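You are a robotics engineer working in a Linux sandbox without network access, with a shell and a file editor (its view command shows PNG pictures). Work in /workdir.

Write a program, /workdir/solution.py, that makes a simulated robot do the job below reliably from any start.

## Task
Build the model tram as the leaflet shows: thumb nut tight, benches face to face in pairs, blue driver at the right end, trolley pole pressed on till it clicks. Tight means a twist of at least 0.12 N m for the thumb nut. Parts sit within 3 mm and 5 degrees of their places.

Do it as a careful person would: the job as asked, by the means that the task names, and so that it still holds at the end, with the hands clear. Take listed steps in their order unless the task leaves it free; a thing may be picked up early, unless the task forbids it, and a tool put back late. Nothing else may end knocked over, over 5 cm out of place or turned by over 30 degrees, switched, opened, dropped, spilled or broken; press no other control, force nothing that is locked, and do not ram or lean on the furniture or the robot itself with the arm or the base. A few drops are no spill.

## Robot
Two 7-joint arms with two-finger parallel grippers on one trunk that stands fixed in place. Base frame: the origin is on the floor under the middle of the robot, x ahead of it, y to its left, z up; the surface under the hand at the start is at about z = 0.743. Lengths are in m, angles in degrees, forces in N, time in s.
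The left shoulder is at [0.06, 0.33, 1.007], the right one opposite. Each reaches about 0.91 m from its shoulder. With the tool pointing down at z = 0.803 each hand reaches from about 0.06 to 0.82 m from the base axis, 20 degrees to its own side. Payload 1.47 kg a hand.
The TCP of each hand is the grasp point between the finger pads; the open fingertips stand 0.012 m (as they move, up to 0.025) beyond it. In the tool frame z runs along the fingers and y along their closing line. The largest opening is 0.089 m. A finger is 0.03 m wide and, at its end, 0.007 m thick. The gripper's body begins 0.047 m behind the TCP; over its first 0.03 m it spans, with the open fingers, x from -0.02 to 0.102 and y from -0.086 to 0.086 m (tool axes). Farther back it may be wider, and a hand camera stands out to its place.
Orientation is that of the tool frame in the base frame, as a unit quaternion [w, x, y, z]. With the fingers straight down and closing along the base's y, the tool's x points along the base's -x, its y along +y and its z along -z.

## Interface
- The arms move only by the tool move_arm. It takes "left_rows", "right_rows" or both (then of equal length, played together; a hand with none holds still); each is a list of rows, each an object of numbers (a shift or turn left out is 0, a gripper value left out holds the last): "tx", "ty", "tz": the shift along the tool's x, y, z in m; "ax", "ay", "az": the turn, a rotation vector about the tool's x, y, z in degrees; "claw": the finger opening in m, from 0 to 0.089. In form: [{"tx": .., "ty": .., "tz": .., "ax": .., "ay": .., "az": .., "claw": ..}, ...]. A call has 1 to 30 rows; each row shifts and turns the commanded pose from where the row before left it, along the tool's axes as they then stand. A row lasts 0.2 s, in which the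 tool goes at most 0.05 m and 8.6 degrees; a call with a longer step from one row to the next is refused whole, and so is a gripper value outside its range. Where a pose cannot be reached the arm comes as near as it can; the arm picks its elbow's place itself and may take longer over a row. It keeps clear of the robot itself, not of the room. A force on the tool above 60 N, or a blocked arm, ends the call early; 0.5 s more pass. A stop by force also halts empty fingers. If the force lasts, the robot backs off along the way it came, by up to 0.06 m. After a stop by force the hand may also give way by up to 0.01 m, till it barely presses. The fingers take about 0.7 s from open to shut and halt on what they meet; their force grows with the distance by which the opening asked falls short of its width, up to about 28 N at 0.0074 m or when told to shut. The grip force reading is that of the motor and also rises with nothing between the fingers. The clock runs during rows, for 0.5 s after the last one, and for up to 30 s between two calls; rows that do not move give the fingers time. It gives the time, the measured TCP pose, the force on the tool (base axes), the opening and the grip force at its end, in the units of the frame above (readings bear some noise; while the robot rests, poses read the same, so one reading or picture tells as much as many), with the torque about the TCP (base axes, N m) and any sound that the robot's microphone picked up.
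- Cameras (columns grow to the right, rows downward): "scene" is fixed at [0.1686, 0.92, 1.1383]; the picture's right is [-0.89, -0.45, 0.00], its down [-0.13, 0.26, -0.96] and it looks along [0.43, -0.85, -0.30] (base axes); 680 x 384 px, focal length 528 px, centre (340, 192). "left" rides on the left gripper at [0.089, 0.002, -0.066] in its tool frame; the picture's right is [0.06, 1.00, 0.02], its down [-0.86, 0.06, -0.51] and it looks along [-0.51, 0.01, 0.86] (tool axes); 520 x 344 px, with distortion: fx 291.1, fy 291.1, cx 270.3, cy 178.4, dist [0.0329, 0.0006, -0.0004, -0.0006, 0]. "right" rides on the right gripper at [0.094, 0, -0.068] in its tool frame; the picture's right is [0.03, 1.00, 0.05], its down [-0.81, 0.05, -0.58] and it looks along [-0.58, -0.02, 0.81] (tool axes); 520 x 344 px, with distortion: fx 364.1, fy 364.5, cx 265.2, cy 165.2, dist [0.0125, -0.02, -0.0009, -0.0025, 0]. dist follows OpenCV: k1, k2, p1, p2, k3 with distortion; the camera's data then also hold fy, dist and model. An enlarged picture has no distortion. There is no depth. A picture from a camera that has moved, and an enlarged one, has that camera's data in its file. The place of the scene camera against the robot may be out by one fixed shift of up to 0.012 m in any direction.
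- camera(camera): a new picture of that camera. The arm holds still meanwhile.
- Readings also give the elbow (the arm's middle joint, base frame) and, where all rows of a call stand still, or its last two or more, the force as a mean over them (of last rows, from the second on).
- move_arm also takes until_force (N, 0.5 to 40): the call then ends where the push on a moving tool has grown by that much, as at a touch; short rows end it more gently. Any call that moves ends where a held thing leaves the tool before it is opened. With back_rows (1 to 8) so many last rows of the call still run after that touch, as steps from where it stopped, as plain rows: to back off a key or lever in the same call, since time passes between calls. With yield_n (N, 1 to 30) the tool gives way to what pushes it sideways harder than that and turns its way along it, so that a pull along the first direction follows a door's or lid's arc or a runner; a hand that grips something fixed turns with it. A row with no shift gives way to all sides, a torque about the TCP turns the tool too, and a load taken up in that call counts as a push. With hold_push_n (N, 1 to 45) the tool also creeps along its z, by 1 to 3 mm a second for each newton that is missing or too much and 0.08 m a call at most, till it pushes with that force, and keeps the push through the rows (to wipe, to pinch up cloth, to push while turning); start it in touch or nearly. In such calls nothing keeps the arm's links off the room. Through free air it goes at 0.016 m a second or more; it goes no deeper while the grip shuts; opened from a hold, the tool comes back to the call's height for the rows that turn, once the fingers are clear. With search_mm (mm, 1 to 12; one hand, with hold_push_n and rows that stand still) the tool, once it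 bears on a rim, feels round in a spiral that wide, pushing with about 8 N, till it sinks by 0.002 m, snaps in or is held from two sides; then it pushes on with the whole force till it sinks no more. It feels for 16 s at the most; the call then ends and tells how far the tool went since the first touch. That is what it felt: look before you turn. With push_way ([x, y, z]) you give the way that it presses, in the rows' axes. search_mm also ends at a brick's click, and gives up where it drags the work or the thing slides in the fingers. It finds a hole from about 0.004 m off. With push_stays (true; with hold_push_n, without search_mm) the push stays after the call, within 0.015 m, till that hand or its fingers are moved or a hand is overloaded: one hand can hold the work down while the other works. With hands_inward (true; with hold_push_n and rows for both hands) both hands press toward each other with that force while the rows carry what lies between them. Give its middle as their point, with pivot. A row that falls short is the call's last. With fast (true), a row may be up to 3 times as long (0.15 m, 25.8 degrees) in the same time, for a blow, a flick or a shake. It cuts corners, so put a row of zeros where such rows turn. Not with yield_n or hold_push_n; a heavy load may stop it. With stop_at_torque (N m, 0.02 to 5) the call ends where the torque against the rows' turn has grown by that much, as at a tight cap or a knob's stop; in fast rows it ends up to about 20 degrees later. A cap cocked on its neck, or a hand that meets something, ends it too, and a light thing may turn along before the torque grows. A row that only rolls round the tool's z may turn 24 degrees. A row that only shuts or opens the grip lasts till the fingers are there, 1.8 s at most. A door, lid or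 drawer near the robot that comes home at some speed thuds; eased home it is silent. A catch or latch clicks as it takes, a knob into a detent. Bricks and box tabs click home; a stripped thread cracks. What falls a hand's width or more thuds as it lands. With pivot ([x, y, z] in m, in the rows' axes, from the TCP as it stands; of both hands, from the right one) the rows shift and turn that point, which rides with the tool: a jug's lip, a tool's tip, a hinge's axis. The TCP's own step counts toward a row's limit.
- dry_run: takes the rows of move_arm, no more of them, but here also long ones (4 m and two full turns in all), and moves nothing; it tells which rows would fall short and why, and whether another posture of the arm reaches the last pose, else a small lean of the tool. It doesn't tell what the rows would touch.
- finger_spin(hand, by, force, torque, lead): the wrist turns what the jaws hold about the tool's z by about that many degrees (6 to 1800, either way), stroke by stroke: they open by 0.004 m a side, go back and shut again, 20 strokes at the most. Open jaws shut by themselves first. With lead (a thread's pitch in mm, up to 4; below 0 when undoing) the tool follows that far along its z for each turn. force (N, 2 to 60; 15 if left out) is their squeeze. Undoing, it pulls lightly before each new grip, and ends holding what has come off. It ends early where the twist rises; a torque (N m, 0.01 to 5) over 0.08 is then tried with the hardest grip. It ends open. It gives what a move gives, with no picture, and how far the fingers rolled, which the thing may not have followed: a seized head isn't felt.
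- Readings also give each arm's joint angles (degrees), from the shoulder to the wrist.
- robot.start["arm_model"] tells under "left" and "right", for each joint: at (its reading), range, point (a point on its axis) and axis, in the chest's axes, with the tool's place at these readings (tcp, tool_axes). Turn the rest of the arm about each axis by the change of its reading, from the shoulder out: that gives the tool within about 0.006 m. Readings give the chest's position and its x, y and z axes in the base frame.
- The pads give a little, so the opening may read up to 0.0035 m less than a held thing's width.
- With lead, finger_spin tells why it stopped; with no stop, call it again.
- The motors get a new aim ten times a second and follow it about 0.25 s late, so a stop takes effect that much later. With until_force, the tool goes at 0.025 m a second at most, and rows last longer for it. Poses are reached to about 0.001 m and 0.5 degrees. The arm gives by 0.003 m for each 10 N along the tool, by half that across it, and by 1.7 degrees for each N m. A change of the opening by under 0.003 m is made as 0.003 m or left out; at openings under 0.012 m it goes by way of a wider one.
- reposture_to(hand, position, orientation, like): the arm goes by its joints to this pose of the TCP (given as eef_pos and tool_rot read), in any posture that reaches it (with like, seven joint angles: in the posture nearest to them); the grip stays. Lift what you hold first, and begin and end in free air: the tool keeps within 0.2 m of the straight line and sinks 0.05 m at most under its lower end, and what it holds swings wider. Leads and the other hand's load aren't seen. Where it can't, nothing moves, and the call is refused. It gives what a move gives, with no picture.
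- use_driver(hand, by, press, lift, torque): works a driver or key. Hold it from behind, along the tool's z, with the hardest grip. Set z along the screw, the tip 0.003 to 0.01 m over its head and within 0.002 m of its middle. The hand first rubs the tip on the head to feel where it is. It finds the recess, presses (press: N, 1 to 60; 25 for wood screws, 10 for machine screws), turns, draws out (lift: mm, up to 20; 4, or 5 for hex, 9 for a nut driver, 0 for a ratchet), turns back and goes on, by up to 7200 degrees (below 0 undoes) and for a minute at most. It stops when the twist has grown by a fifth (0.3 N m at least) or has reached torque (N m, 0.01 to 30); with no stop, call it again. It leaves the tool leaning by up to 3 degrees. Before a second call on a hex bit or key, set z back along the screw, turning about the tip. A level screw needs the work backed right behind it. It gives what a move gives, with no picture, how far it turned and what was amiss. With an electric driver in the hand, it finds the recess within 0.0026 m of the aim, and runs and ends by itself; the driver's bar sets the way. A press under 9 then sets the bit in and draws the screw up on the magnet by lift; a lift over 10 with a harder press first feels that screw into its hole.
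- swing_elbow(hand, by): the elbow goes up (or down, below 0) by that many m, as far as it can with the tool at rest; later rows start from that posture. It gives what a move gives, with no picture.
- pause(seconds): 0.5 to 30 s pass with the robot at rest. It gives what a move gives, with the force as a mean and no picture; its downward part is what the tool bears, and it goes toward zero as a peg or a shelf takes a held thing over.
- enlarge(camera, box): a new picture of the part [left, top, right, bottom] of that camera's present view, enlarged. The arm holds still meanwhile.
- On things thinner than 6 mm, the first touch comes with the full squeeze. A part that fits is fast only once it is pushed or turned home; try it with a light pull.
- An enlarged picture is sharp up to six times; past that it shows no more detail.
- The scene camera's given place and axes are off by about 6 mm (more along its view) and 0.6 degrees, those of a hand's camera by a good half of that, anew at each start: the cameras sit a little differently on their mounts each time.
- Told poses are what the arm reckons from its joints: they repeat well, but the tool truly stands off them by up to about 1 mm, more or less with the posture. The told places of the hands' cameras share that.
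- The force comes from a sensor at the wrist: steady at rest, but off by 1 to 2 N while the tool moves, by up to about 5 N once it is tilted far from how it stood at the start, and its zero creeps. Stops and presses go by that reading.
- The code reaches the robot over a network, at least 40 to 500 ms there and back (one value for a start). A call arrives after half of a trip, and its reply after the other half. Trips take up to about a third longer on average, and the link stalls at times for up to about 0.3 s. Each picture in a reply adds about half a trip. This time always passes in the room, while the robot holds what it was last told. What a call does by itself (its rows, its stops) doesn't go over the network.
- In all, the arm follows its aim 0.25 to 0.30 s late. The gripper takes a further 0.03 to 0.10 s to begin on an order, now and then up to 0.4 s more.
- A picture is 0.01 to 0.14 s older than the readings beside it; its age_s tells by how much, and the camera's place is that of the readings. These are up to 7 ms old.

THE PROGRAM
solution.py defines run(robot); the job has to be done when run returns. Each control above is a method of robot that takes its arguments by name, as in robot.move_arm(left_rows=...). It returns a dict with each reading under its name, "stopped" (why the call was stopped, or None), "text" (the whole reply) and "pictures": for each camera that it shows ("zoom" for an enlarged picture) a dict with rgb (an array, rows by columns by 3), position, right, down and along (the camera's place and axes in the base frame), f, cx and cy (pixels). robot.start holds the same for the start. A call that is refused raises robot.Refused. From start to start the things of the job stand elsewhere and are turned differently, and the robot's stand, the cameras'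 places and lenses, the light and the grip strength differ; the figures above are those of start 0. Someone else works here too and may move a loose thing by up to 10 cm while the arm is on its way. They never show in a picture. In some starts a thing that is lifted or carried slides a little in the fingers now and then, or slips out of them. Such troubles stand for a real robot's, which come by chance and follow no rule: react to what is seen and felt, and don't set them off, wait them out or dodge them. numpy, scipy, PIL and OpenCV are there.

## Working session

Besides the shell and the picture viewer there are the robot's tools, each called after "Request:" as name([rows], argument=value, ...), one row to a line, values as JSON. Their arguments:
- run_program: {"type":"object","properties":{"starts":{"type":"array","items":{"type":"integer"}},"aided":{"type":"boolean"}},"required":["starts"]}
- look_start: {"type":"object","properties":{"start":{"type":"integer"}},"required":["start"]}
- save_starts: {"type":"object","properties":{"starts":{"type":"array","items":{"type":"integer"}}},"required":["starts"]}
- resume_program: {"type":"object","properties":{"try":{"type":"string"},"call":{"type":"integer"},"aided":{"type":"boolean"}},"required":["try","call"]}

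Start 0 reads:
time_s: 0.0
left_eef_pos: [0.3769, 0.1053, 1.0906]
left_tool_rot: [0.0, 0.001, 1.0, 0.0]
left_ft_force: [0.0, 0.0, 0.0]
left_ft_torque: [0.0, 0.0, 0.0]
left_opening: 0.0888
left_grip_force: 0.0
left_joint angles: [50.7, -17.8, -12.7, 114.3, -3.9, 83.1, -141.0]
left_elbow: [0.0429, 0.369, 1.302]
right_eef_pos: [0.4089, -0.2172, 1.0305]
right_tool_rot: [0.0, 0.0, 1.0, 0.0]
right_ft_force: [0.0, 0.0, 0.0]
right_ft_torque: [0.0, 0.0, 0.0]
right_opening: 0.0888
right_grip_force: 0.0
right_joint angles: [64.8, -29.0, -38.1, 127.3, -17.9, 76.9, -145.4]
right_elbow: [0.044, -0.4401, 1.2829]
chest position: [-0.0001, -0.0001, 1.0069]
chest axes: [[1.0, 0.0003, 0.0], [-0.0003, 1.0, 0.0], [0.0, 0.0, 1.0]]
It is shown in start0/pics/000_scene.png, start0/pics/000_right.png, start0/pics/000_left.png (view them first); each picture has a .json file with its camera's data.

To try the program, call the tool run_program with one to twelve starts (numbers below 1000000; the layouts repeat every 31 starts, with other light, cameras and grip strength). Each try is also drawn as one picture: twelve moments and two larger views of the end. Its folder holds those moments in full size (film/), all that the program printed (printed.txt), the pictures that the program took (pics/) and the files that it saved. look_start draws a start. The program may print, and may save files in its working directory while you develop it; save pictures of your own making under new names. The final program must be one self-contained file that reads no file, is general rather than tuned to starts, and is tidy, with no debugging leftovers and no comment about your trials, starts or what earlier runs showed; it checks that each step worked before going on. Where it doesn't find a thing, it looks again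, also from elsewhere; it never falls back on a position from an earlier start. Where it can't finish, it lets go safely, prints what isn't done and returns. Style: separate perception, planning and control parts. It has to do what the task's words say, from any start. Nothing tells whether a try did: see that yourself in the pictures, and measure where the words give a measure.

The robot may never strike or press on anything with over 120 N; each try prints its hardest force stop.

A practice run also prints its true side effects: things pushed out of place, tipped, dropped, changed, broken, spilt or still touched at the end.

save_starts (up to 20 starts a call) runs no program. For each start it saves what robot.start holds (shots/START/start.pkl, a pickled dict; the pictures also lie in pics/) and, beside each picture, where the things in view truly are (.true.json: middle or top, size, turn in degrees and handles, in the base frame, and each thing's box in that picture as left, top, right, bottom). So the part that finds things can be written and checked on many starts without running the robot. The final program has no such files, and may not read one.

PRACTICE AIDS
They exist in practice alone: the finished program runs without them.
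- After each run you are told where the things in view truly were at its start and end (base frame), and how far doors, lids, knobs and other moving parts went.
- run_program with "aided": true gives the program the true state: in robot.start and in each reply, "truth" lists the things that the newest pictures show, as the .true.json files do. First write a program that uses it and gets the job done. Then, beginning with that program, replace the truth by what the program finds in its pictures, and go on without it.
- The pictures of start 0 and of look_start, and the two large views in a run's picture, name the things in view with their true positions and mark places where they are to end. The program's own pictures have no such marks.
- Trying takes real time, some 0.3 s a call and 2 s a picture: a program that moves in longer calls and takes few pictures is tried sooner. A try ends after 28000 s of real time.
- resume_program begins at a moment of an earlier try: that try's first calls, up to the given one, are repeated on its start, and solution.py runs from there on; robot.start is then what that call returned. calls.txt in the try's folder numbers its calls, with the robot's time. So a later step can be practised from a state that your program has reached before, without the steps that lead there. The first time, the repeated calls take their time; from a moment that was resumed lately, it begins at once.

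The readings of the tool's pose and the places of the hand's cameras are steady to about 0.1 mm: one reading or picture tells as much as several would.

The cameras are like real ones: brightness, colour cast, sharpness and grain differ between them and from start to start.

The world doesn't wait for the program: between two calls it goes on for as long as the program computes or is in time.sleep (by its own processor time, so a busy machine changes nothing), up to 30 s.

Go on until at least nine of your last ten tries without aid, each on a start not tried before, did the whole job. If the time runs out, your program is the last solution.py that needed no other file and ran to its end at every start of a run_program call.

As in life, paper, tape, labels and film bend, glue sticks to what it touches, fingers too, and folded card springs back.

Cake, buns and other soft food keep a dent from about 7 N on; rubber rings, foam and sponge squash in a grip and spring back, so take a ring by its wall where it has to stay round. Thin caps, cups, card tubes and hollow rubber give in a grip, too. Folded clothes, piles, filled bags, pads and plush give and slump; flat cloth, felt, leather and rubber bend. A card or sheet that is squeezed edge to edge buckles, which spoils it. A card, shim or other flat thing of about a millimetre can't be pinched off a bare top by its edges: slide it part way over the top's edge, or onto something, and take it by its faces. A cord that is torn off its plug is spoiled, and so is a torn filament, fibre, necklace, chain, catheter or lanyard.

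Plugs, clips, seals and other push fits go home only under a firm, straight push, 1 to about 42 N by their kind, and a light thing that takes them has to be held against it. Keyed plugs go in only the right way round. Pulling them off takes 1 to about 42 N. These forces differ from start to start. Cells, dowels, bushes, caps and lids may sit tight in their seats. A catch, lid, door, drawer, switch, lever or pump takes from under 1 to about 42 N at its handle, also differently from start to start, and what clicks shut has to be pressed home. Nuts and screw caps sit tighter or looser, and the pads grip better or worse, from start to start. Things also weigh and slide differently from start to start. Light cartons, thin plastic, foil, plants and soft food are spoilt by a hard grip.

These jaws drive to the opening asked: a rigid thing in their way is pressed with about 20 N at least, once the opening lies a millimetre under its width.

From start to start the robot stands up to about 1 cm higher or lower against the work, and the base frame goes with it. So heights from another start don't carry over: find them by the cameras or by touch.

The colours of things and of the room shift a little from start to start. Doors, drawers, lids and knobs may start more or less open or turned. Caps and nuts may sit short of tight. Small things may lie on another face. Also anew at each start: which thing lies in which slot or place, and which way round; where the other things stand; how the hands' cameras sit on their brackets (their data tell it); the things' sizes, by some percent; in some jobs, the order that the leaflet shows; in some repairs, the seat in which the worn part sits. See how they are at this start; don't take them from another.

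```bash
cd /workdir; ls -laR . | head -50; for f in start0/pics/*.json; do echo $f; cat $f; echo; done; nproc; free -g; python3 -c "import cv2, scipy, numpy, sys; print(cv2.__version__, scipy.__version__, numpy.__version__, sys.version)"
```

```text
.:
total 16
drwxr-xr-x  4 agent agent 4096 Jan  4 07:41 .
drwxr-xr-x 22 root  root  4096 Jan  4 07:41 ..
drwxr-xr-x  2 agent agent 4096 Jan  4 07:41 pics
drwxr-xr-x  3 agent agent 4096 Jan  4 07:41 start0

./pics:
total 8
drwxr-xr-x 2 agent agent 4096 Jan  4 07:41 .
drwxr-xr-x 4 agent agent 4096 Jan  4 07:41 ..

./start0:
total 12
drwxr-xr-x 3 agent agent 4096 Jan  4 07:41 .
drwxr-xr-x 4 agent agent 4096 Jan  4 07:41 ..
drwxr-xr-x 2 agent agent 4096 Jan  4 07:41 pics

./start0/pics:
total 880
drwxr-xr-x 2 agent agent   4096 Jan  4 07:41 .
drwxr-xr-x 3 agent agent   4096 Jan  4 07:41 ..
-rw-r--r-- 1 agent agent    277 Jan  1  1970 000_left.json
-rw-r--r-- 1 agent agent 256087 Jan  1  1970 000_left.png
-rw-r--r-- 1 agent agent    279 Jan  1  1970 000_right.json
-rw-r--r-- 1 agent agent 219109 Jan  1  1970 000_right.png
-rw-r--r-- 1 agent agent    196 Jan  1  1970 000_scene.json
-rw-r--r-- 1 agent agent 399208 Jan  1  1970 000_scene.png
start0/pics/000_left.json
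{"position": [0.2886, 0.1058, 1.1556], "right": [-0.0582, 0.9981, -0.0191], "down": [0.8598, 0.0599, 0.507], "along": [0.5072, 0.0131, -0.8617], "f": 291.1, "cx": 270.3, "cy": 178.4, "fy": 291.1, "dist": [0.0329, 0.0006, -0.0004, -0.0006, 0], "model": "radial", "age_s": 0.043}
start0/pics/000_right.json
{"position": [0.3154, -0.2168, 1.0971], "right": [-0.0283, 0.9986, -0.0457], "down": [0.8108, 0.0496, 0.5833], "along": [0.5847, -0.0206, -0.8111], "f": 364.1, "cx": 265.2, "cy": 165.2, "fy": 364.5, "dist": [0.0125, -0.02, -0.0009, -0.0025, 0], "model": "radial", "age_s": 0.026}
start0/pics/000_scene.json
{"position": [0.1686, 0.92, 1.1383], "right": [-0.892, -0.4521, 0.0], "down": [-0.1337, 0.2638, -0.9553], "along": [0.4319, -0.8521, -0.2957], "f": 527.5, "cx": 340.0, "cy": 192.0, "age_s": 0.038}
2
               total        used        free      shared  buff/cache   available
Mem:               3           0           3           0           0           3
Swap:              0           0           0
4.12.0 1.16.1 2.3.5 3.13.15 (main, Aug  5 2026, 12:25:43) [GCC 15.3.0]
```

View /workdir/start0/pics/000_scene.png

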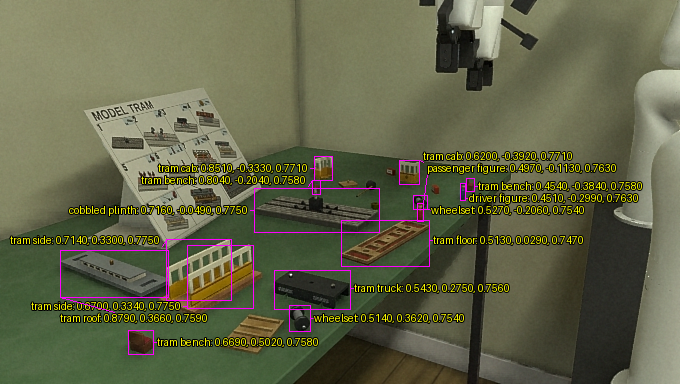

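View /workdir/start0/pics/000_right.png

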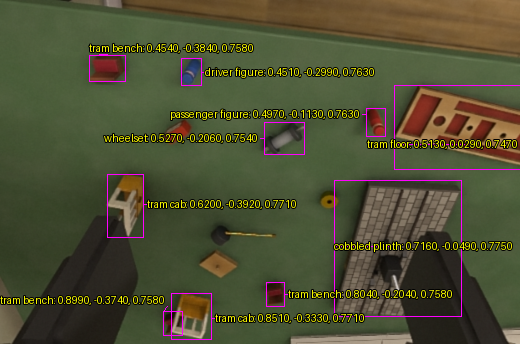

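View /workdir/start0/pics/000_left.png

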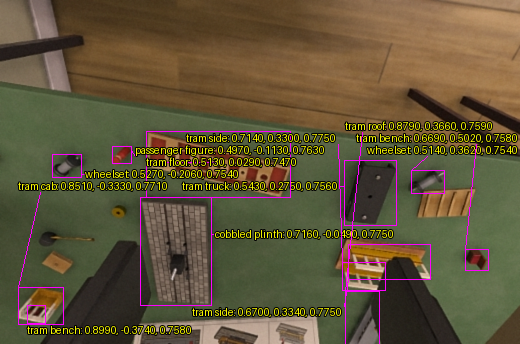

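Request:
save_starts(starts=[0,1,2,3,4,5,6,7,8,9,10,11,12,13,14,15,16,17,18,19])

```text
shots/0: start.pkl, pics/000_scene.true.json, pics/000_right.true.json, pics/000_left.true.json
shots/1: start.pkl, pics/000_scene.true.json, pics/000_right.true.json, pics/000_left.true.json
shots/2: start.pkl, pics/000_scene.true.json, pics/000_right.true.json, pics/000_left.true.json
shots/3: start.pkl, pics/000_scene.true.json, pics/000_right.true.json, pics/000_left.true.json
shots/4: start.pkl, pics/000_scene.true.json, pics/000_right.true.json, pics/000_left.true.json
shots/5: start.pkl, pics/000_scene.true.json, pics/000_right.true.json, pics/000_left.true.json
shots/6: start.pkl, pics/000_scene.true.json, pics/000_right.true.json, pics/000_left.true.json
shots/7: start.pkl, pics/000_scene.true.json, pics/000_right.true.json, pics/000_left.true.json
shots/8: start.pkl, pics/000_scene.true.json, pics/000_right.true.json, pics/000_left.true.json
shots/9: start.pkl, pics/000_scene.true.json, pics/000_right.true.json, pics/000_left.true.json
shots/10: start.pkl, pics/000_scene.true.json, pics/000_right.true.json, pics/000_left.true.json
shots/11: start.pkl, pics/000_scene.true.json, pics/000_right.true.json, pics/000_left.true.json
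shots/12: start.pkl, pics/000_scene.true.json, pics/000_right.true.json, pics/000_left.true.json
shots/13: start.pkl, pics/000_scene.true.json, pics/000_right.true.json, pics/000_left.true.json
shots/14: start.pkl, pics/000_scene.true.json, pics/000_right.true.json, pics/000_left.true.json
shots/15: start.pkl, pics/000_scene.true.json, pics/000_right.true.json, pics/000_left.true.json
shots/16: start.pkl, pics/000_scene.true.json, pics/000_right.true.json, pics/000_left.true.json
shots/17: start.pkl, pics/000_scene.true.json, pics/000_right.true.json, pics/000_left.true.json
shots/18: start.pkl, pics/000_scene.true.json, pics/000_right.true.json, pics/000_left.true.json
shots/19: start.pkl, pics/000_scene.true.json, pics/000_right.true.json, pics/000_left.true.json
```

```bash
cd /workdir; ls -R shots/0; cat shots/0/pics/000_scene.true.json; echo; python3 -c "
import pickle
d=pickle.load(open('shots/0/start.pkl','rb'))
for k,v in d.items():
    if k=='pictures':
        for c,p in v.items(): print(c,{a:(b if a!='rgb' else b.shape) for a,b in p.items()})
    else: print(k,repr(v))
"
```

```text
shots/0:
pics
start.pkl

shots/0/pics:
000_left.json
000_left.png
000_left.true.json
000_right.json
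000_right.png
000_right.true.json
000_scene.json
000_scene.png
000_scene.true.json
{"time_s": 0.0, "things": [{"name": "cobbled plinth", "centre": [0.716, -0.049, 0.775], "size": [0.26, 0.11, 0.064], "yaw": -1.0, "tilt": 0, "foot_top_z": [0.743, 0.807], "box": [254, 188, 379, 232]}, {"name": "wheelset", "centre": [0.514, 0.362, 0.754], "size": [0.022, 0.052, 0.022], "yaw": -136.0, "tilt": 0, "foot_top_z": [0.743, 0.765], "box": [289, 305, 310, 331]}, {"name": "wheelset", "centre": [0.527, -0.206, 0.754], "size": [0.022, 0.052, 0.022], "yaw": -142.0, "tilt": 0, "foot_top_z": [0.743, 0.765], "box": [413, 195, 427, 209]}, {"name": "tram truck", "centre": [0.543, 0.275, 0.756], "size": [0.108, 0.05, 0.026], "yaw": -2.0, "tilt": 0, "foot_top_z": [0.743, 0.769], "box": [274, 270, 350, 309]}, {"name": "tram floor", "centre": [0.513, 0.029, 0.747], "size": [0.22, 0.058, 0.008], "yaw": -101.0, "tilt": 0, "foot_top_z": [0.743, 0.751], "box": [341, 220, 429, 266]}, {"name": "tram bench", "centre": [0.804, -0.204, 0.758], "size": [0.016, 0.024, 0.029], "yaw": -159.0, "tilt": 0, "foot_top_z": [0.743, 0.772], "box": [312, 180, 320, 194]}, {"name": "tram bench", "centre": [0.669, 0.502, 0.758], "size": [0.016, 0.024, 0.029], "yaw": -87.0, "tilt": 0, "foot_top_z": [0.743, 0.772], "box": [128, 330, 153, 354]}, {"name": "tram bench", "centre": [0.899, -0.374, 0.758], "size": [0.016, 0.024, 0.029], "yaw": -150.0, "tilt": 0, "foot_top_z": [0.743, 0.772]}, {"name": "tram bench", "centre": [0.454, -0.384, 0.758], "size": [0.016, 0.024, 0.029], "yaw": -178.0, "tilt": 0, "foot_top_z": [0.743, 0.772], "box": [466, 178, 474, 191]}, {"name": "driver figure", "centre": [0.451, -0.299, 0.763], "size": [0.012, 0.012, 0.039], "yaw": 8.0, "tilt": 0, "foot_top_z": [0.743, 0.783], "box": [460, 183, 465,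 200]}, {"name": "passenger figure", "centre": [0.497, -0.113, 0.763], "size": [0.012, 0.012, 0.039], "yaw": 60.0, "tilt": 0, "foot_top_z": [0.743, 0.783], "box": [417, 203, 423, 221]}, {"name": "tram side", "centre": [0.67, 0.334, 0.775], "size": [0.132, 0.01, 0.056], "yaw": -96.0, "tilt": 0, "foot_top_z": [0.747, 0.803], "box": [187, 245, 253, 308]}, {"name": "tram side", "centre": [0.714, 0.33, 0.775], "size": [0.132, 0.01, 0.056], "yaw": 84.0, "tilt": 0, "foot_top_z": [0.747, 0.803], "box": [166, 239, 231, 300]}, {"name": "tram cab", "centre": [0.851, -0.333, 0.771], "size": [0.022, 0.048, 0.056], "yaw": -18.0, "tilt": 0, "foot_top_z": [0.743, 0.8], "box": [314, 156, 332, 180]}, {"name": "tram cab", "centre": [0.62, -0.392, 0.771], "size": [0.022, 0.048, 0.056], "yaw": 81.0, "tilt": 0, "foot_top_z": [0.743, 0.8], "box": [399, 160, 419, 184]}, {"name": "tram roof", "centre": [0.879, 0.366, 0.759], "size": [0.224, 0.056, 0.031], "yaw": -7.0, "tilt": 0, "foot_top_z": [0.743, 0.774], "box": [60, 250, 168, 297]}]}
stopped None
text 'time_s: 0.0\nleft_eef_pos: [0.3769, 0.1053, 1.0906]\nleft_tool_rot: [0.0, 0.001, 1.0, 0.0]\nleft_ft_force: [0.0, 0.0, 0.0]\nleft_ft_torque: [0.0, 0.0, 0.0]\nleft_opening: 0.0888\nleft_grip_force: 0.0\nleft_joint angles: [50.7, -17.8, -12.7, 114.3, -3.9, 83.1, -141.0]\nleft_elbow: [0.0429, 0.369, 1.302]\nright_eef_pos: [0.4089, -0.2172, 1.0305]\nright_tool_rot: [0.0, 0.0, 1.0, 0.0]\nright_ft_force: [0.0, 0.0, 0.0]\nright_ft_torque: [0.0, 0.0, 0.0]\nright_opening: 0.0888\nright_grip_force: 0.0\nright_joint angles: [64.8, -29.0, -38.1, 127.3, -17.9, 76.9, -145.4]\nright_elbow: [0.044, -0.4401, 1.2829]\nchest position: [-0.0001, -0.0001, 1.0069]\nchest axes: [[1.0, 0.0003, 0.0], [-0.0003, 1.0, 0.0], [0.0, 0.0, 1.0]]'
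time_s 0.0
left_eef_pos [0.3769, 0.1053, 1.0906]
left_tool_rot [0.0, 0.001, 1.0, 0.0]
left_ft_force [0.0, 0.0, 0.0]
left_ft_torque [0.0, 0.0, 0.0]
left_opening 0.0888
left_grip_force 0.0
left_joint angles [50.7, -17.8, -12.7, 114.3, -3.9, 83.1, -141.0]
left_elbow [0.0429, 0.369, 1.302]
right_eef_pos [0.4089, -0.2172, 1.0305]
right_tool_rot [0.0, 0.0, 1.0, 0.0]
right_ft_force [0.0, 0.0, 0.0]
right_ft_torque [0.0, 0.0, 0.0]
right_opening 0.0888
right_grip_force 0.0
right_joint angles [64.8, -29.0, -38.1, 127.3, -17.9, 76.9, -145.4]
right_elbow [0.044, -0.4401, 1.2829]
chest position [-0.0001, -0.0001, 1.0069]
chest axes [[1.0, 0.0003, 0.0], [-0.0003, 1.0, 0.0], [0.0, 0.0, 1.0]]
scene {'position': array([0.1686, 0.92  , 1.1383]), 'right': array([-0.892 , -0.4521,  0.    ]), 'down': array([-0.1337,  0.2638, -0.9553]), 'along': array([ 0.4319, -0.8521, -0.2957]), 'f': 527.5, 'cx': 340.0, 'cy': 192.0, 'age_s': 0.038, 'rgb': (384, 680, 3)}
right {'position': array([ 0.3154, -0.2168,  1.0971]), 'right': array([-0.0283,  0.9986, -0.0457]), 'down': array([0.8108, 0.0496, 0.5833]), 'along': array([ 0.5847, -0.0206, -0.8111]), 'f': 364.1, 'cx': 265.2, 'cy': 165.2, 'fy': 364.5, 'dist': array([ 0.0125, -0.02  , -0.0009, -0.0025,  0.    ]), 'model': 'radial', 'age_s': 0.026, 'rgb': (344, 520, 3)}
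left {'position': array([0.2886, 0.1058, 1.1556]), 'right': array([-0.0582,  0.9981, -0.0191]), 'down': array([0.8598, 0.0599, 0.507 ]), 'along': array([ 0.5072,  0.0131, -0.8617]), 'f': 291.1, 'cx': 270.3, 'cy': 178.4, 'fy': 291.1, 'dist': array([ 0.0329,  0.0006, -0.0004, -0.0006,  0.    ]), 'model': 'radial', 'age_s': 0.043, 'rgb': (344, 520, 3)}
arm_model {'left': {'at': [50.71, -17.8, -12.71, 114.3, -3.92, 83.12, -141.01], 'range': [[-175.0, 175.0], [-116.0, 118.0], [-175.0, 175.0], [-3.0, 181.0], [-175.0, 175.0], [-95.0, 178.0], [-175.0, 175.0]], 'point': [[0.06, 0.33, 0.0], [0.06, 0.33, 0.0], [0.0033, 0.3993, 0.279], [0.0431, 0.3689, 0.2946], [0.3176, 0.1529, 0.3303], [0.3176, 0.1529, 0.3303], [0.3767, 0.105, 0.2332]], 'axis': [[0.0, 0.0, -1.0], [0.774, 0.6332, 0.0], [0.1936, -0.2366, -0.9521], [0.6224, 0.7798, -0.0673], [-0.7709, 0.6256, 0.1201], [0.6302, 0.7764, 0.0007], [-0.0002, -0.0008, 1.0]], 'slides': [False, False, False, False, False, False, False], 'tcp': [0.3767, 0.1052, 0.0834], 'tool_axes': [[-1.0, 0.0012, -0.0002], [0.0012, 1.0, 0.0008], [0.0002, 0.0008, -1.0]]}, 'right': {'at': [64.81, -28.98, -38.08, 127.33, -17.87, 76.86, -145.41], 'range': [[-175.0, 175.0], [-116.0, 118.0], [-175.0, 175.0], [-3.0, 181.0], [-175.0, 175.0], [-95.0, 178.0], [-175.0, 175.0]], 'point': [[0.06, -0.33, 0.0], [0.06, -0.33, 0.0], [-0.0004, -0.4585, 0.2563], [0.0443, -0.4395, 0.2763], [0.3462, -0.2603, 0.2703], [0.3462, -0.2603, 0.2703], [0.4088, -0.2172, 0.1733]], 'axis': [[0.0, 0.0, 1.0], [-0.9049, 0.4257, 0.0], [-0.2062, -0.4384, 0.8748], [-0.4826, 0.8233, 0.2988], [0.8019, 0.5526, -0.2273], [-0.5674, 0.8234, 0.0], [0.0001, 0.0, -1.0]], 'slides': [False, False, False, False, False, False, False], 'tcp': [0.4088, -0.2172, 0.0235], 'tool_axes': [[-1.0, 0.0003, -0.0001], [0.0003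, 1.0, 0.0], [0.0001, 0.0, -1.0]]}}
```

Request:
save_starts(starts=[20,21,22,23,24,25,26,27,28,29,30])

```text
shots/20: start.pkl, pics/000_scene.true.json, pics/000_right.true.json, pics/000_left.true.json
shots/21: start.pkl, pics/000_scene.true.json, pics/000_right.true.json, pics/000_left.true.json
shots/22: start.pkl, pics/000_scene.true.json, pics/000_right.true.json, pics/000_left.true.json
shots/23: start.pkl, pics/000_scene.true.json, pics/000_right.true.json, pics/000_left.true.json
shots/24: start.pkl, pics/000_scene.true.json, pics/000_right.true.json, pics/000_left.true.json
shots/25: start.pkl, pics/000_scene.true.json, pics/000_right.true.json, pics/000_left.true.json
shots/26: start.pkl, pics/000_scene.true.json, pics/000_right.true.json, pics/000_left.true.json
shots/27: start.pkl, pics/000_scene.true.json, pics/000_right.true.json, pics/000_left.true.json
shots/28: start.pkl, pics/000_scene.true.json, pics/000_right.true.json, pics/000_left.true.json
shots/29: start.pkl, pics/000_scene.true.json, pics/000_right.true.json, pics/000_left.true.json
shots/30: start.pkl, pics/000_scene.true.json, pics/000_right.true.json, pics/000_left.true.json
```

```bash
cd /workdir; mkdir -p dev/v; cat > dev/montage.py <<'E'
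import pickle, numpy as np, cv2, sys
def m(starts, cam, out, cols=3):
    ims=[]
    for s in starts:
        d=pickle.load(open(f'shots/{s}/start.pkl','rb'))
        im=d['pictures'][cam]['rgb'][...,::-1].copy()
        cv2.putText(im,str(s),(5,20),0,0.7,(0,255,255),2)
        ims.append(im)
    while len(ims)%cols: ims.append(ims[0]*0)
    cv2.imwrite(out,np.vstack([np.hstack(ims[i:i+cols]) for i in range(0,len(ims),cols)]))
m(range(12),'scene','dev/v/a.png')
m(range(12),'left','dev/v/b.png')
m(range(12),'right','dev/v/c.png')
E
python3 dev/montage.py; python3 -c "
import json
for s in range(31):
    th={}
    for c in ['scene','left','right']:
        for t in json.load(open(f'shots/{s}/pics/000_{c}.true.json'))['things']:
            th[(t['name'],tuple(t['centre']))]=t
    if s<3:
      print('---',s)
      for t in th.values(): print({k:v for k,v in t.items() if k!='box'})
    else: print(s,len(th), set(k[0] for k in th))
" | cut -c1-220
```

```text
--- 0
{'name': 'cobbled plinth', 'centre': [0.716, -0.049, 0.775], 'size': [0.26, 0.11, 0.064], 'yaw': -1.0, 'tilt': 0, 'foot_top_z': [0.743, 0.807]}
{'name': 'wheelset', 'centre': [0.514, 0.362, 0.754], 'size': [0.022, 0.052, 0.022], 'yaw': -136.0, 'tilt': 0, 'foot_top_z': [0.743, 0.765]}
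{'name': 'wheelset', 'centre': [0.527, -0.206, 0.754], 'size': [0.022, 0.052, 0.022], 'yaw': -142.0, 'tilt': 0, 'foot_top_z': [0.743, 0.765]}
{'name': 'tram truck', 'centre': [0.543, 0.275, 0.756], 'size': [0.108, 0.05, 0.026], 'yaw': -2.0, 'tilt': 0, 'foot_top_z': [0.743, 0.769]}
{'name': 'tram floor', 'centre': [0.513, 0.029, 0.747], 'size': [0.22, 0.058, 0.008], 'yaw': -101.0, 'tilt': 0, 'foot_top_z': [0.743, 0.751]}
{'name': 'tram bench', 'centre': [0.804, -0.204, 0.758], 'size': [0.016, 0.024, 0.029], 'yaw': -159.0, 'tilt': 0, 'foot_top_z': [0.743, 0.772]}
{'name': 'tram bench', 'centre': [0.669, 0.502, 0.758], 'size': [0.016, 0.024, 0.029], 'yaw': -87.0, 'tilt': 0, 'foot_top_z': [0.743, 0.772]}
{'name': 'tram bench', 'centre': [0.899, -0.374, 0.758], 'size': [0.016, 0.024, 0.029], 'yaw': -150.0, 'tilt': 0, 'foot_top_z': [0.743, 0.772]}
{'name': 'tram bench', 'centre': [0.454, -0.384, 0.758], 'size': [0.016, 0.024, 0.029], 'yaw': -178.0, 'tilt': 0, 'foot_top_z': [0.743, 0.772]}
{'name': 'driver figure', 'centre': [0.451, -0.299, 0.763], 'size': [0.012, 0.012, 0.039], 'yaw': 8.0, 'tilt': 0, 'foot_top_z': [0.743, 0.783]}
{'name': 'passenger figure', 'centre': [0.497, -0.113, 0.763], 'size': [0.012, 0.012, 0.039], 'yaw': 60.0, 'tilt': 0, 'foot_top_z': [0.743, 0.783]}
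{'name': 'tram side', 'centre': [0.67, 0.334, 0.775], 'size': [0.132, 0.01, 0.056], 'yaw': -96.0, 'tilt': 0, 'foot_top_z': [0.747, 0.803]}
{'name': 'tram side', 'centre': [0.714, 0.33, 0.775], 'size': [0.132, 0.01, 0.056], 'yaw': 84.0, 'tilt': 0, 'foot_top_z': [0.747, 0.803]}
{'name': 'tram cab', 'centre': [0.851, -0.333, 0.771], 'size': [0.022, 0.048, 0.056], 'yaw': -18.0, 'tilt': 0, 'foot_top_z': [0.743, 0.8]}
{'name': 'tram cab', 'centre': [0.62, -0.392, 0.771], 'size': [0.022, 0.048, 0.056], 'yaw': 81.0, 'tilt': 0, 'foot_top_z': [0.743, 0.8]}
{'name': 'tram roof', 'centre': [0.879, 0.366, 0.759], 'size': [0.224, 0.056, 0.031], 'yaw': -7.0, 'tilt': 0, 'foot_top_z': [0.743, 0.774]}
--- 1
{'name': 'cobbled plinth', 'centre': [0.738, -0.174, 0.767], 'size': [0.26, 0.11, 0.064], 'yaw': -98.0, 'tilt': 0, 'foot_top_z': [0.735, 0.799]}
{'name': 'wheelset', 'centre': [0.707, -0.585, 0.746], 'size': [0.022, 0.052, 0.022], 'yaw': 94.0, 'tilt': 0, 'foot_top_z': [0.735, 0.757]}
{'name': 'wheelset', 'centre': [0.704, 0.384, 0.746], 'size': [0.022, 0.052, 0.022], 'yaw': -79.0, 'tilt': 0, 'foot_top_z': [0.735, 0.757]}
{'name': 'tram truck', 'centre': [0.556, 0.065, 0.748], 'size': [0.108, 0.05, 0.026], 'yaw': 177.0, 'tilt': 0, 'foot_top_z': [0.735, 0.761]}
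{'name': 'tram floor', 'centre': [0.577, -0.11, 0.739], 'size': [0.22, 0.058, 0.008], 'yaw': -89.0, 'tilt': 0, 'foot_top_z': [0.735, 0.743]}
{'name': 'tram bench', 'centre': [0.502, -0.304, 0.75], 'size': [0.016, 0.024, 0.029], 'yaw': 2.0, 'tilt': 0, 'foot_top_z': [0.735, 0.764]}
{'name': 'tram bench', 'centre': [0.545, -0.32, 0.75], 'size': [0.016, 0.024, 0.029], 'yaw': 129.0, 'tilt': 0, 'foot_top_z': [0.735, 0.764]}
{'name': 'tram bench', 'centre': [0.55, -0.463, 0.75], 'size': [0.016, 0.024, 0.029], 'yaw': 143.0, 'tilt': 0, 'foot_top_z': [0.735, 0.764]}
{'name': 'tram bench', 'centre': [0.505, -0.458, 0.75], 'size': [0.016, 0.024, 0.029], 'yaw': 151.0, 'tilt': 0, 'foot_top_z': [0.735, 0.764]}
{'name': 'driver figure', 'centre': [0.675, -0.342, 0.755], 'size': [0.012, 0.012, 0.039], 'yaw': 127.0, 'tilt': 0, 'foot_top_z': [0.735, 0.775]}
{'name': 'passenger figure', 'centre': [0.481, -0.347, 0.755], 'size': [0.012, 0.012, 0.039], 'yaw': -70.0, 'tilt': 0, 'foot_top_z': [0.735, 0.775]}
{'name': 'tram side', 'centre': [0.673, 0.178, 0.767], 'size': [0.132, 0.01, 0.056], 'yaw': -97.0, 'tilt': 0, 'foot_top_z': [0.739, 0.795]}
{'name': 'tram side', 'centre': [0.717, 0.173, 0.767], 'size': [0.132, 0.01, 0.056], 'yaw': 83.0, 'tilt': 0, 'foot_top_z': [0.739, 0.795]}
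{'name': 'tram cab', 'centre': [0.618, -0.364, 0.763], 'size': [0.022, 0.048, 0.056], 'yaw': -86.0, 'tilt': 0, 'foot_top_z': [0.735, 0.792]}
{'name': 'tram cab', 'centre': [0.562, -0.544, 0.763], 'size': [0.022, 0.048, 0.056], 'yaw': 121.0, 'tilt': 0, 'foot_top_z': [0.735, 0.792]}
{'name': 'tram roof', 'centre': [0.882, 0.251, 0.751], 'size': [0.224, 0.056, 0.031], 'yaw': 148.0, 'tilt': 0, 'foot_top_z': [0.735, 0.766]}
--- 2
{'name': 'cobbled plinth', 'centre': [0.646, 0.052, 0.768], 'size': [0.26, 0.11, 0.064], 'yaw': 126.0, 'tilt': 0, 'foot_top_z': [0.736, 0.8]}
{'name': 'wheelset', 'centre': [0.346, 0.359, 0.747], 'size': [0.022, 0.052, 0.022], 'yaw': -34.0, 'tilt': 0, 'foot_top_z': [0.736, 0.758]}
{'name': 'wheelset', 'centre': [0.528, -0.208, 0.747], 'size': [0.022, 0.052, 0.022], 'yaw': -83.0, 'tilt': 0, 'foot_top_z': [0.736, 0.758]}
{'name': 'tram truck', 'centre': [0.381, 0.205, 0.749], 'size': [0.108, 0.05, 0.026], 'yaw': 96.0, 'tilt': 0, 'foot_top_z': [0.736, 0.762]}
{'name': 'tram floor', 'centre': [0.469, -0.01, 0.74], 'size': [0.22, 0.058, 0.008], 'yaw': -92.0, 'tilt': 0, 'foot_top_z': [0.736, 0.744]}
{'name': 'tram bench', 'centre': [0.616, -0.132, 0.751], 'size': [0.016, 0.024, 0.029], 'yaw': -180.0, 'tilt': 0, 'foot_top_z': [0.736, 0.765]}
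{'name': 'tram bench', 'centre': [0.442, -0.297, 0.751], 'size': [0.016, 0.024, 0.029], 'yaw': -147.0, 'tilt': 0, 'foot_top_z': [0.736, 0.765]}
{'name': 'tram bench', 'centre': [0.73, -0.196, 0.751], 'size': [0.016, 0.024, 0.029], 'yaw': -140.0, 'tilt': 0, 'foot_top_z': [0.736, 0.765]}
{'name': 'tram bench', 'centre': [0.462, -0.441, 0.751], 'size': [0.016, 0.024, 0.029], 'yaw': -156.0, 'tilt': 0, 'foot_top_z': [0.736, 0.765]}
{'name': 'driver figure', 'centre': [0.462, -0.166, 0.756], 'size': [0.012, 0.012, 0.039], 'yaw': 82.0, 'tilt': 0, 'foot_top_z': [0.736, 0.776]}
{'name': 'passenger figure', 'centre': [0.416, -0.332, 0.756], 'size': [0.012, 0.012, 0.039], 'yaw': 112.0, 'tilt': 0, 'foot_top_z': [0.736, 0.776]}
{'name': 'tram side', 'centre': [0.515, 0.268, 0.768], 'size': [0.132, 0.01, 0.056], 'yaw': -59.0, 'tilt': 0, 'foot_top_z': [0.74, 0.796]}
{'name': 'tram side', 'centre': [0.552, 0.291, 0.768], 'size': [0.132, 0.01, 0.056], 'yaw': 121.0, 'tilt': 0, 'foot_top_z': [0.74, 0.796]}
{'name': 'tram cab', 'centre': [0.385, -0.492, 0.764], 'size': [0.022, 0.048, 0.056], 'yaw': 170.0, 'tilt': 0, 'foot_top_z': [0.736, 0.792]}
{'name': 'tram cab', 'centre': [0.651, -0.19, 0.764], 'size': [0.022, 0.048, 0.056], 'yaw': 149.0, 'tilt': 0, 'foot_top_z': [0.736, 0.792]}
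{'name': 'tram roof', 'centre': [0.779, 0.364, 0.752], 'size': [0.224, 0.056, 0.031], 'yaw': -63.0, 'tilt': 0, 'foot_top_z': [0.736, 0.767]}
3 16 {'tram cab', 'wheelset', 'tram bench', 'cobbled plinth', 'tram floor', 'tram truck', 'tram side', 'tram roof', 'passenger figure', 'driver figure'}
4 16 {'tram cab', 'wheelset', 'tram bench', 'cobbled plinth', 'tram floor', 'tram truck', 'tram side', 'tram roof', 'passenger figure', 'driver figure'}
5 16 {'tram cab', 'wheelset', 'tram bench', 'cobbled plinth', 'tram floor', 'tram truck', 'tram side', 'tram roof', 'passenger figure', 'driver figure'}
6 16 {'tram cab', 'wheelset', 'tram bench', 'cobbled plinth', 'tram floor', 'tram truck', 'tram side', 'tram roof', 'passenger figure', 'driver figure'}
7 16 {'tram cab', 'wheelset', 'tram bench', 'cobbled plinth', 'tram floor', 'tram truck', 'tram side', 'tram roof', 'passenger figure', 'driver figure'}
8 16 {'tram cab', 'wheelset', 'tram bench', 'cobbled plinth', 'tram floor', 'tram truck', 'tram side', 'tram roof', 'passenger figure', 'driver figure'}
9 16 {'tram cab', 'wheelset', 'tram bench', 'cobbled plinth', 'tram floor', 'tram truck', 'tram side', 'tram roof', 'passenger figure', 'driver figure'}
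10 16 {'tram cab', 'wheelset', 'tram bench', 'cobbled plinth', 'tram floor', 'tram truck', 'tram side', 'tram roof', 'passenger figure', 'driver figure'}
11 16 {'tram cab', 'wheelset', 'tram bench', 'cobbled plinth', 'tram floor', 'tram truck', 'tram side', 'tram roof', 'passenger figure', 'driver figure'}
12 16 {'tram cab', 'wheelset', 'tram bench', 'cobbled plinth', 'tram floor', 'tram truck', 'tram side', 'tram roof', 'passenger figure', 'driver figure'}
13 16 {'tram cab', 'wheelset', 'tram bench', 'cobbled plinth', 'tram floor', 'tram truck', 'tram side', 'tram roof', 'passenger figure', 'driver figure'}
14 16 {'tram cab', 'wheelset', 'tram bench', 'cobbled plinth', 'tram floor', 'tram truck', 'tram side', 'tram roof', 'passenger figure', 'driver figure'}
15 16 {'tram cab', 'wheelset', 'tram bench', 'cobbled plinth', 'tram floor', 'tram truck', 'tram side', 'tram roof', 'passenger figure', 'driver figure'}
16 16 {'tram cab', 'wheelset', 'tram bench', 'cobbled plinth', 'tram floor', 'tram truck', 'tram side', 'tram roof', 'passenger figure', 'driver figure'}
17 16 {'tram cab', 'wheelset', 'tram bench', 'cobbled plinth', 'tram floor', 'tram truck', 'tram side', 'tram roof', 'passenger figure', 'driver figure'}
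18 16 {'tram cab', 'wheelset', 'tram bench', 'cobbled plinth', 'tram floor', 'tram truck', 'tram side', 'tram roof', 'passenger figure', 'driver figure'}
19 16 {'tram cab', 'wheelset', 'tram bench', 'cobbled plinth', 'tram floor', 'tram truck', 'tram side', 'tram roof', 'passenger figure', 'driver figure'}
20 16 {'tram cab', 'wheelset', 'tram bench', 'cobbled plinth', 'tram floor', 'tram truck', 'tram side', 'tram roof', 'passenger figure', 'driver figure'}
21 16 {'tram cab', 'wheelset', 'tram bench', 'cobbled plinth', 'tram floor', 'tram truck', 'tram side', 'tram roof', 'passenger figure', 'driver figure'}
22 16 {'tram cab', 'wheelset', 'tram bench', 'cobbled plinth', 'tram floor', 'tram truck', 'tram side', 'tram roof', 'passenger figure', 'driver figure'}
23 16 {'tram cab', 'wheelset', 'tram bench', 'cobbled plinth', 'tram floor', 'tram truck', 'tram side', 'tram roof', 'passenger figure', 'driver figure'}
24 16 {'tram cab', 'wheelset', 'tram bench', 'cobbled plinth', 'tram floor', 'tram truck', 'tram side', 'tram roof', 'passenger figure', 'driver figure'}
25 16 {'tram cab', 'wheelset', 'tram bench', 'cobbled plinth', 'tram floor', 'tram truck', 'tram side', 'tram roof', 'passenger figure', 'driver figure'}
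26 16 {'tram cab', 'wheelset', 'tram bench', 'cobbled plinth', 'tram floor', 'tram truck', 'tram side', 'tram roof', 'passenger figure', 'driver figure'}
27 16 {'tram cab', 'wheelset', 'tram bench', 'cobbled plinth', 'tram floor', 'tram truck', 'tram side', 'tram roof', 'passenger figure', 'driver figure'}
28 16 {'tram cab', 'wheelset', 'tram bench', 'cobbled plinth', 'tram floor', 'tram truck', 'tram side', 'tram roof', 'passenger figure', 'driver figure'}
29 16 {'tram cab', 'wheelset', 'tram bench', 'cobbled plinth', 'tram floor', 'tram truck', 'tram side', 'tram roof', 'passenger figure', 'driver figure'}
30 16 {'tram cab', 'wheelset', 'tram bench', 'cobbled plinth', 'tram floor', 'tram truck', 'tram side', 'tram roof', 'passenger figure', 'driver figure'}
```

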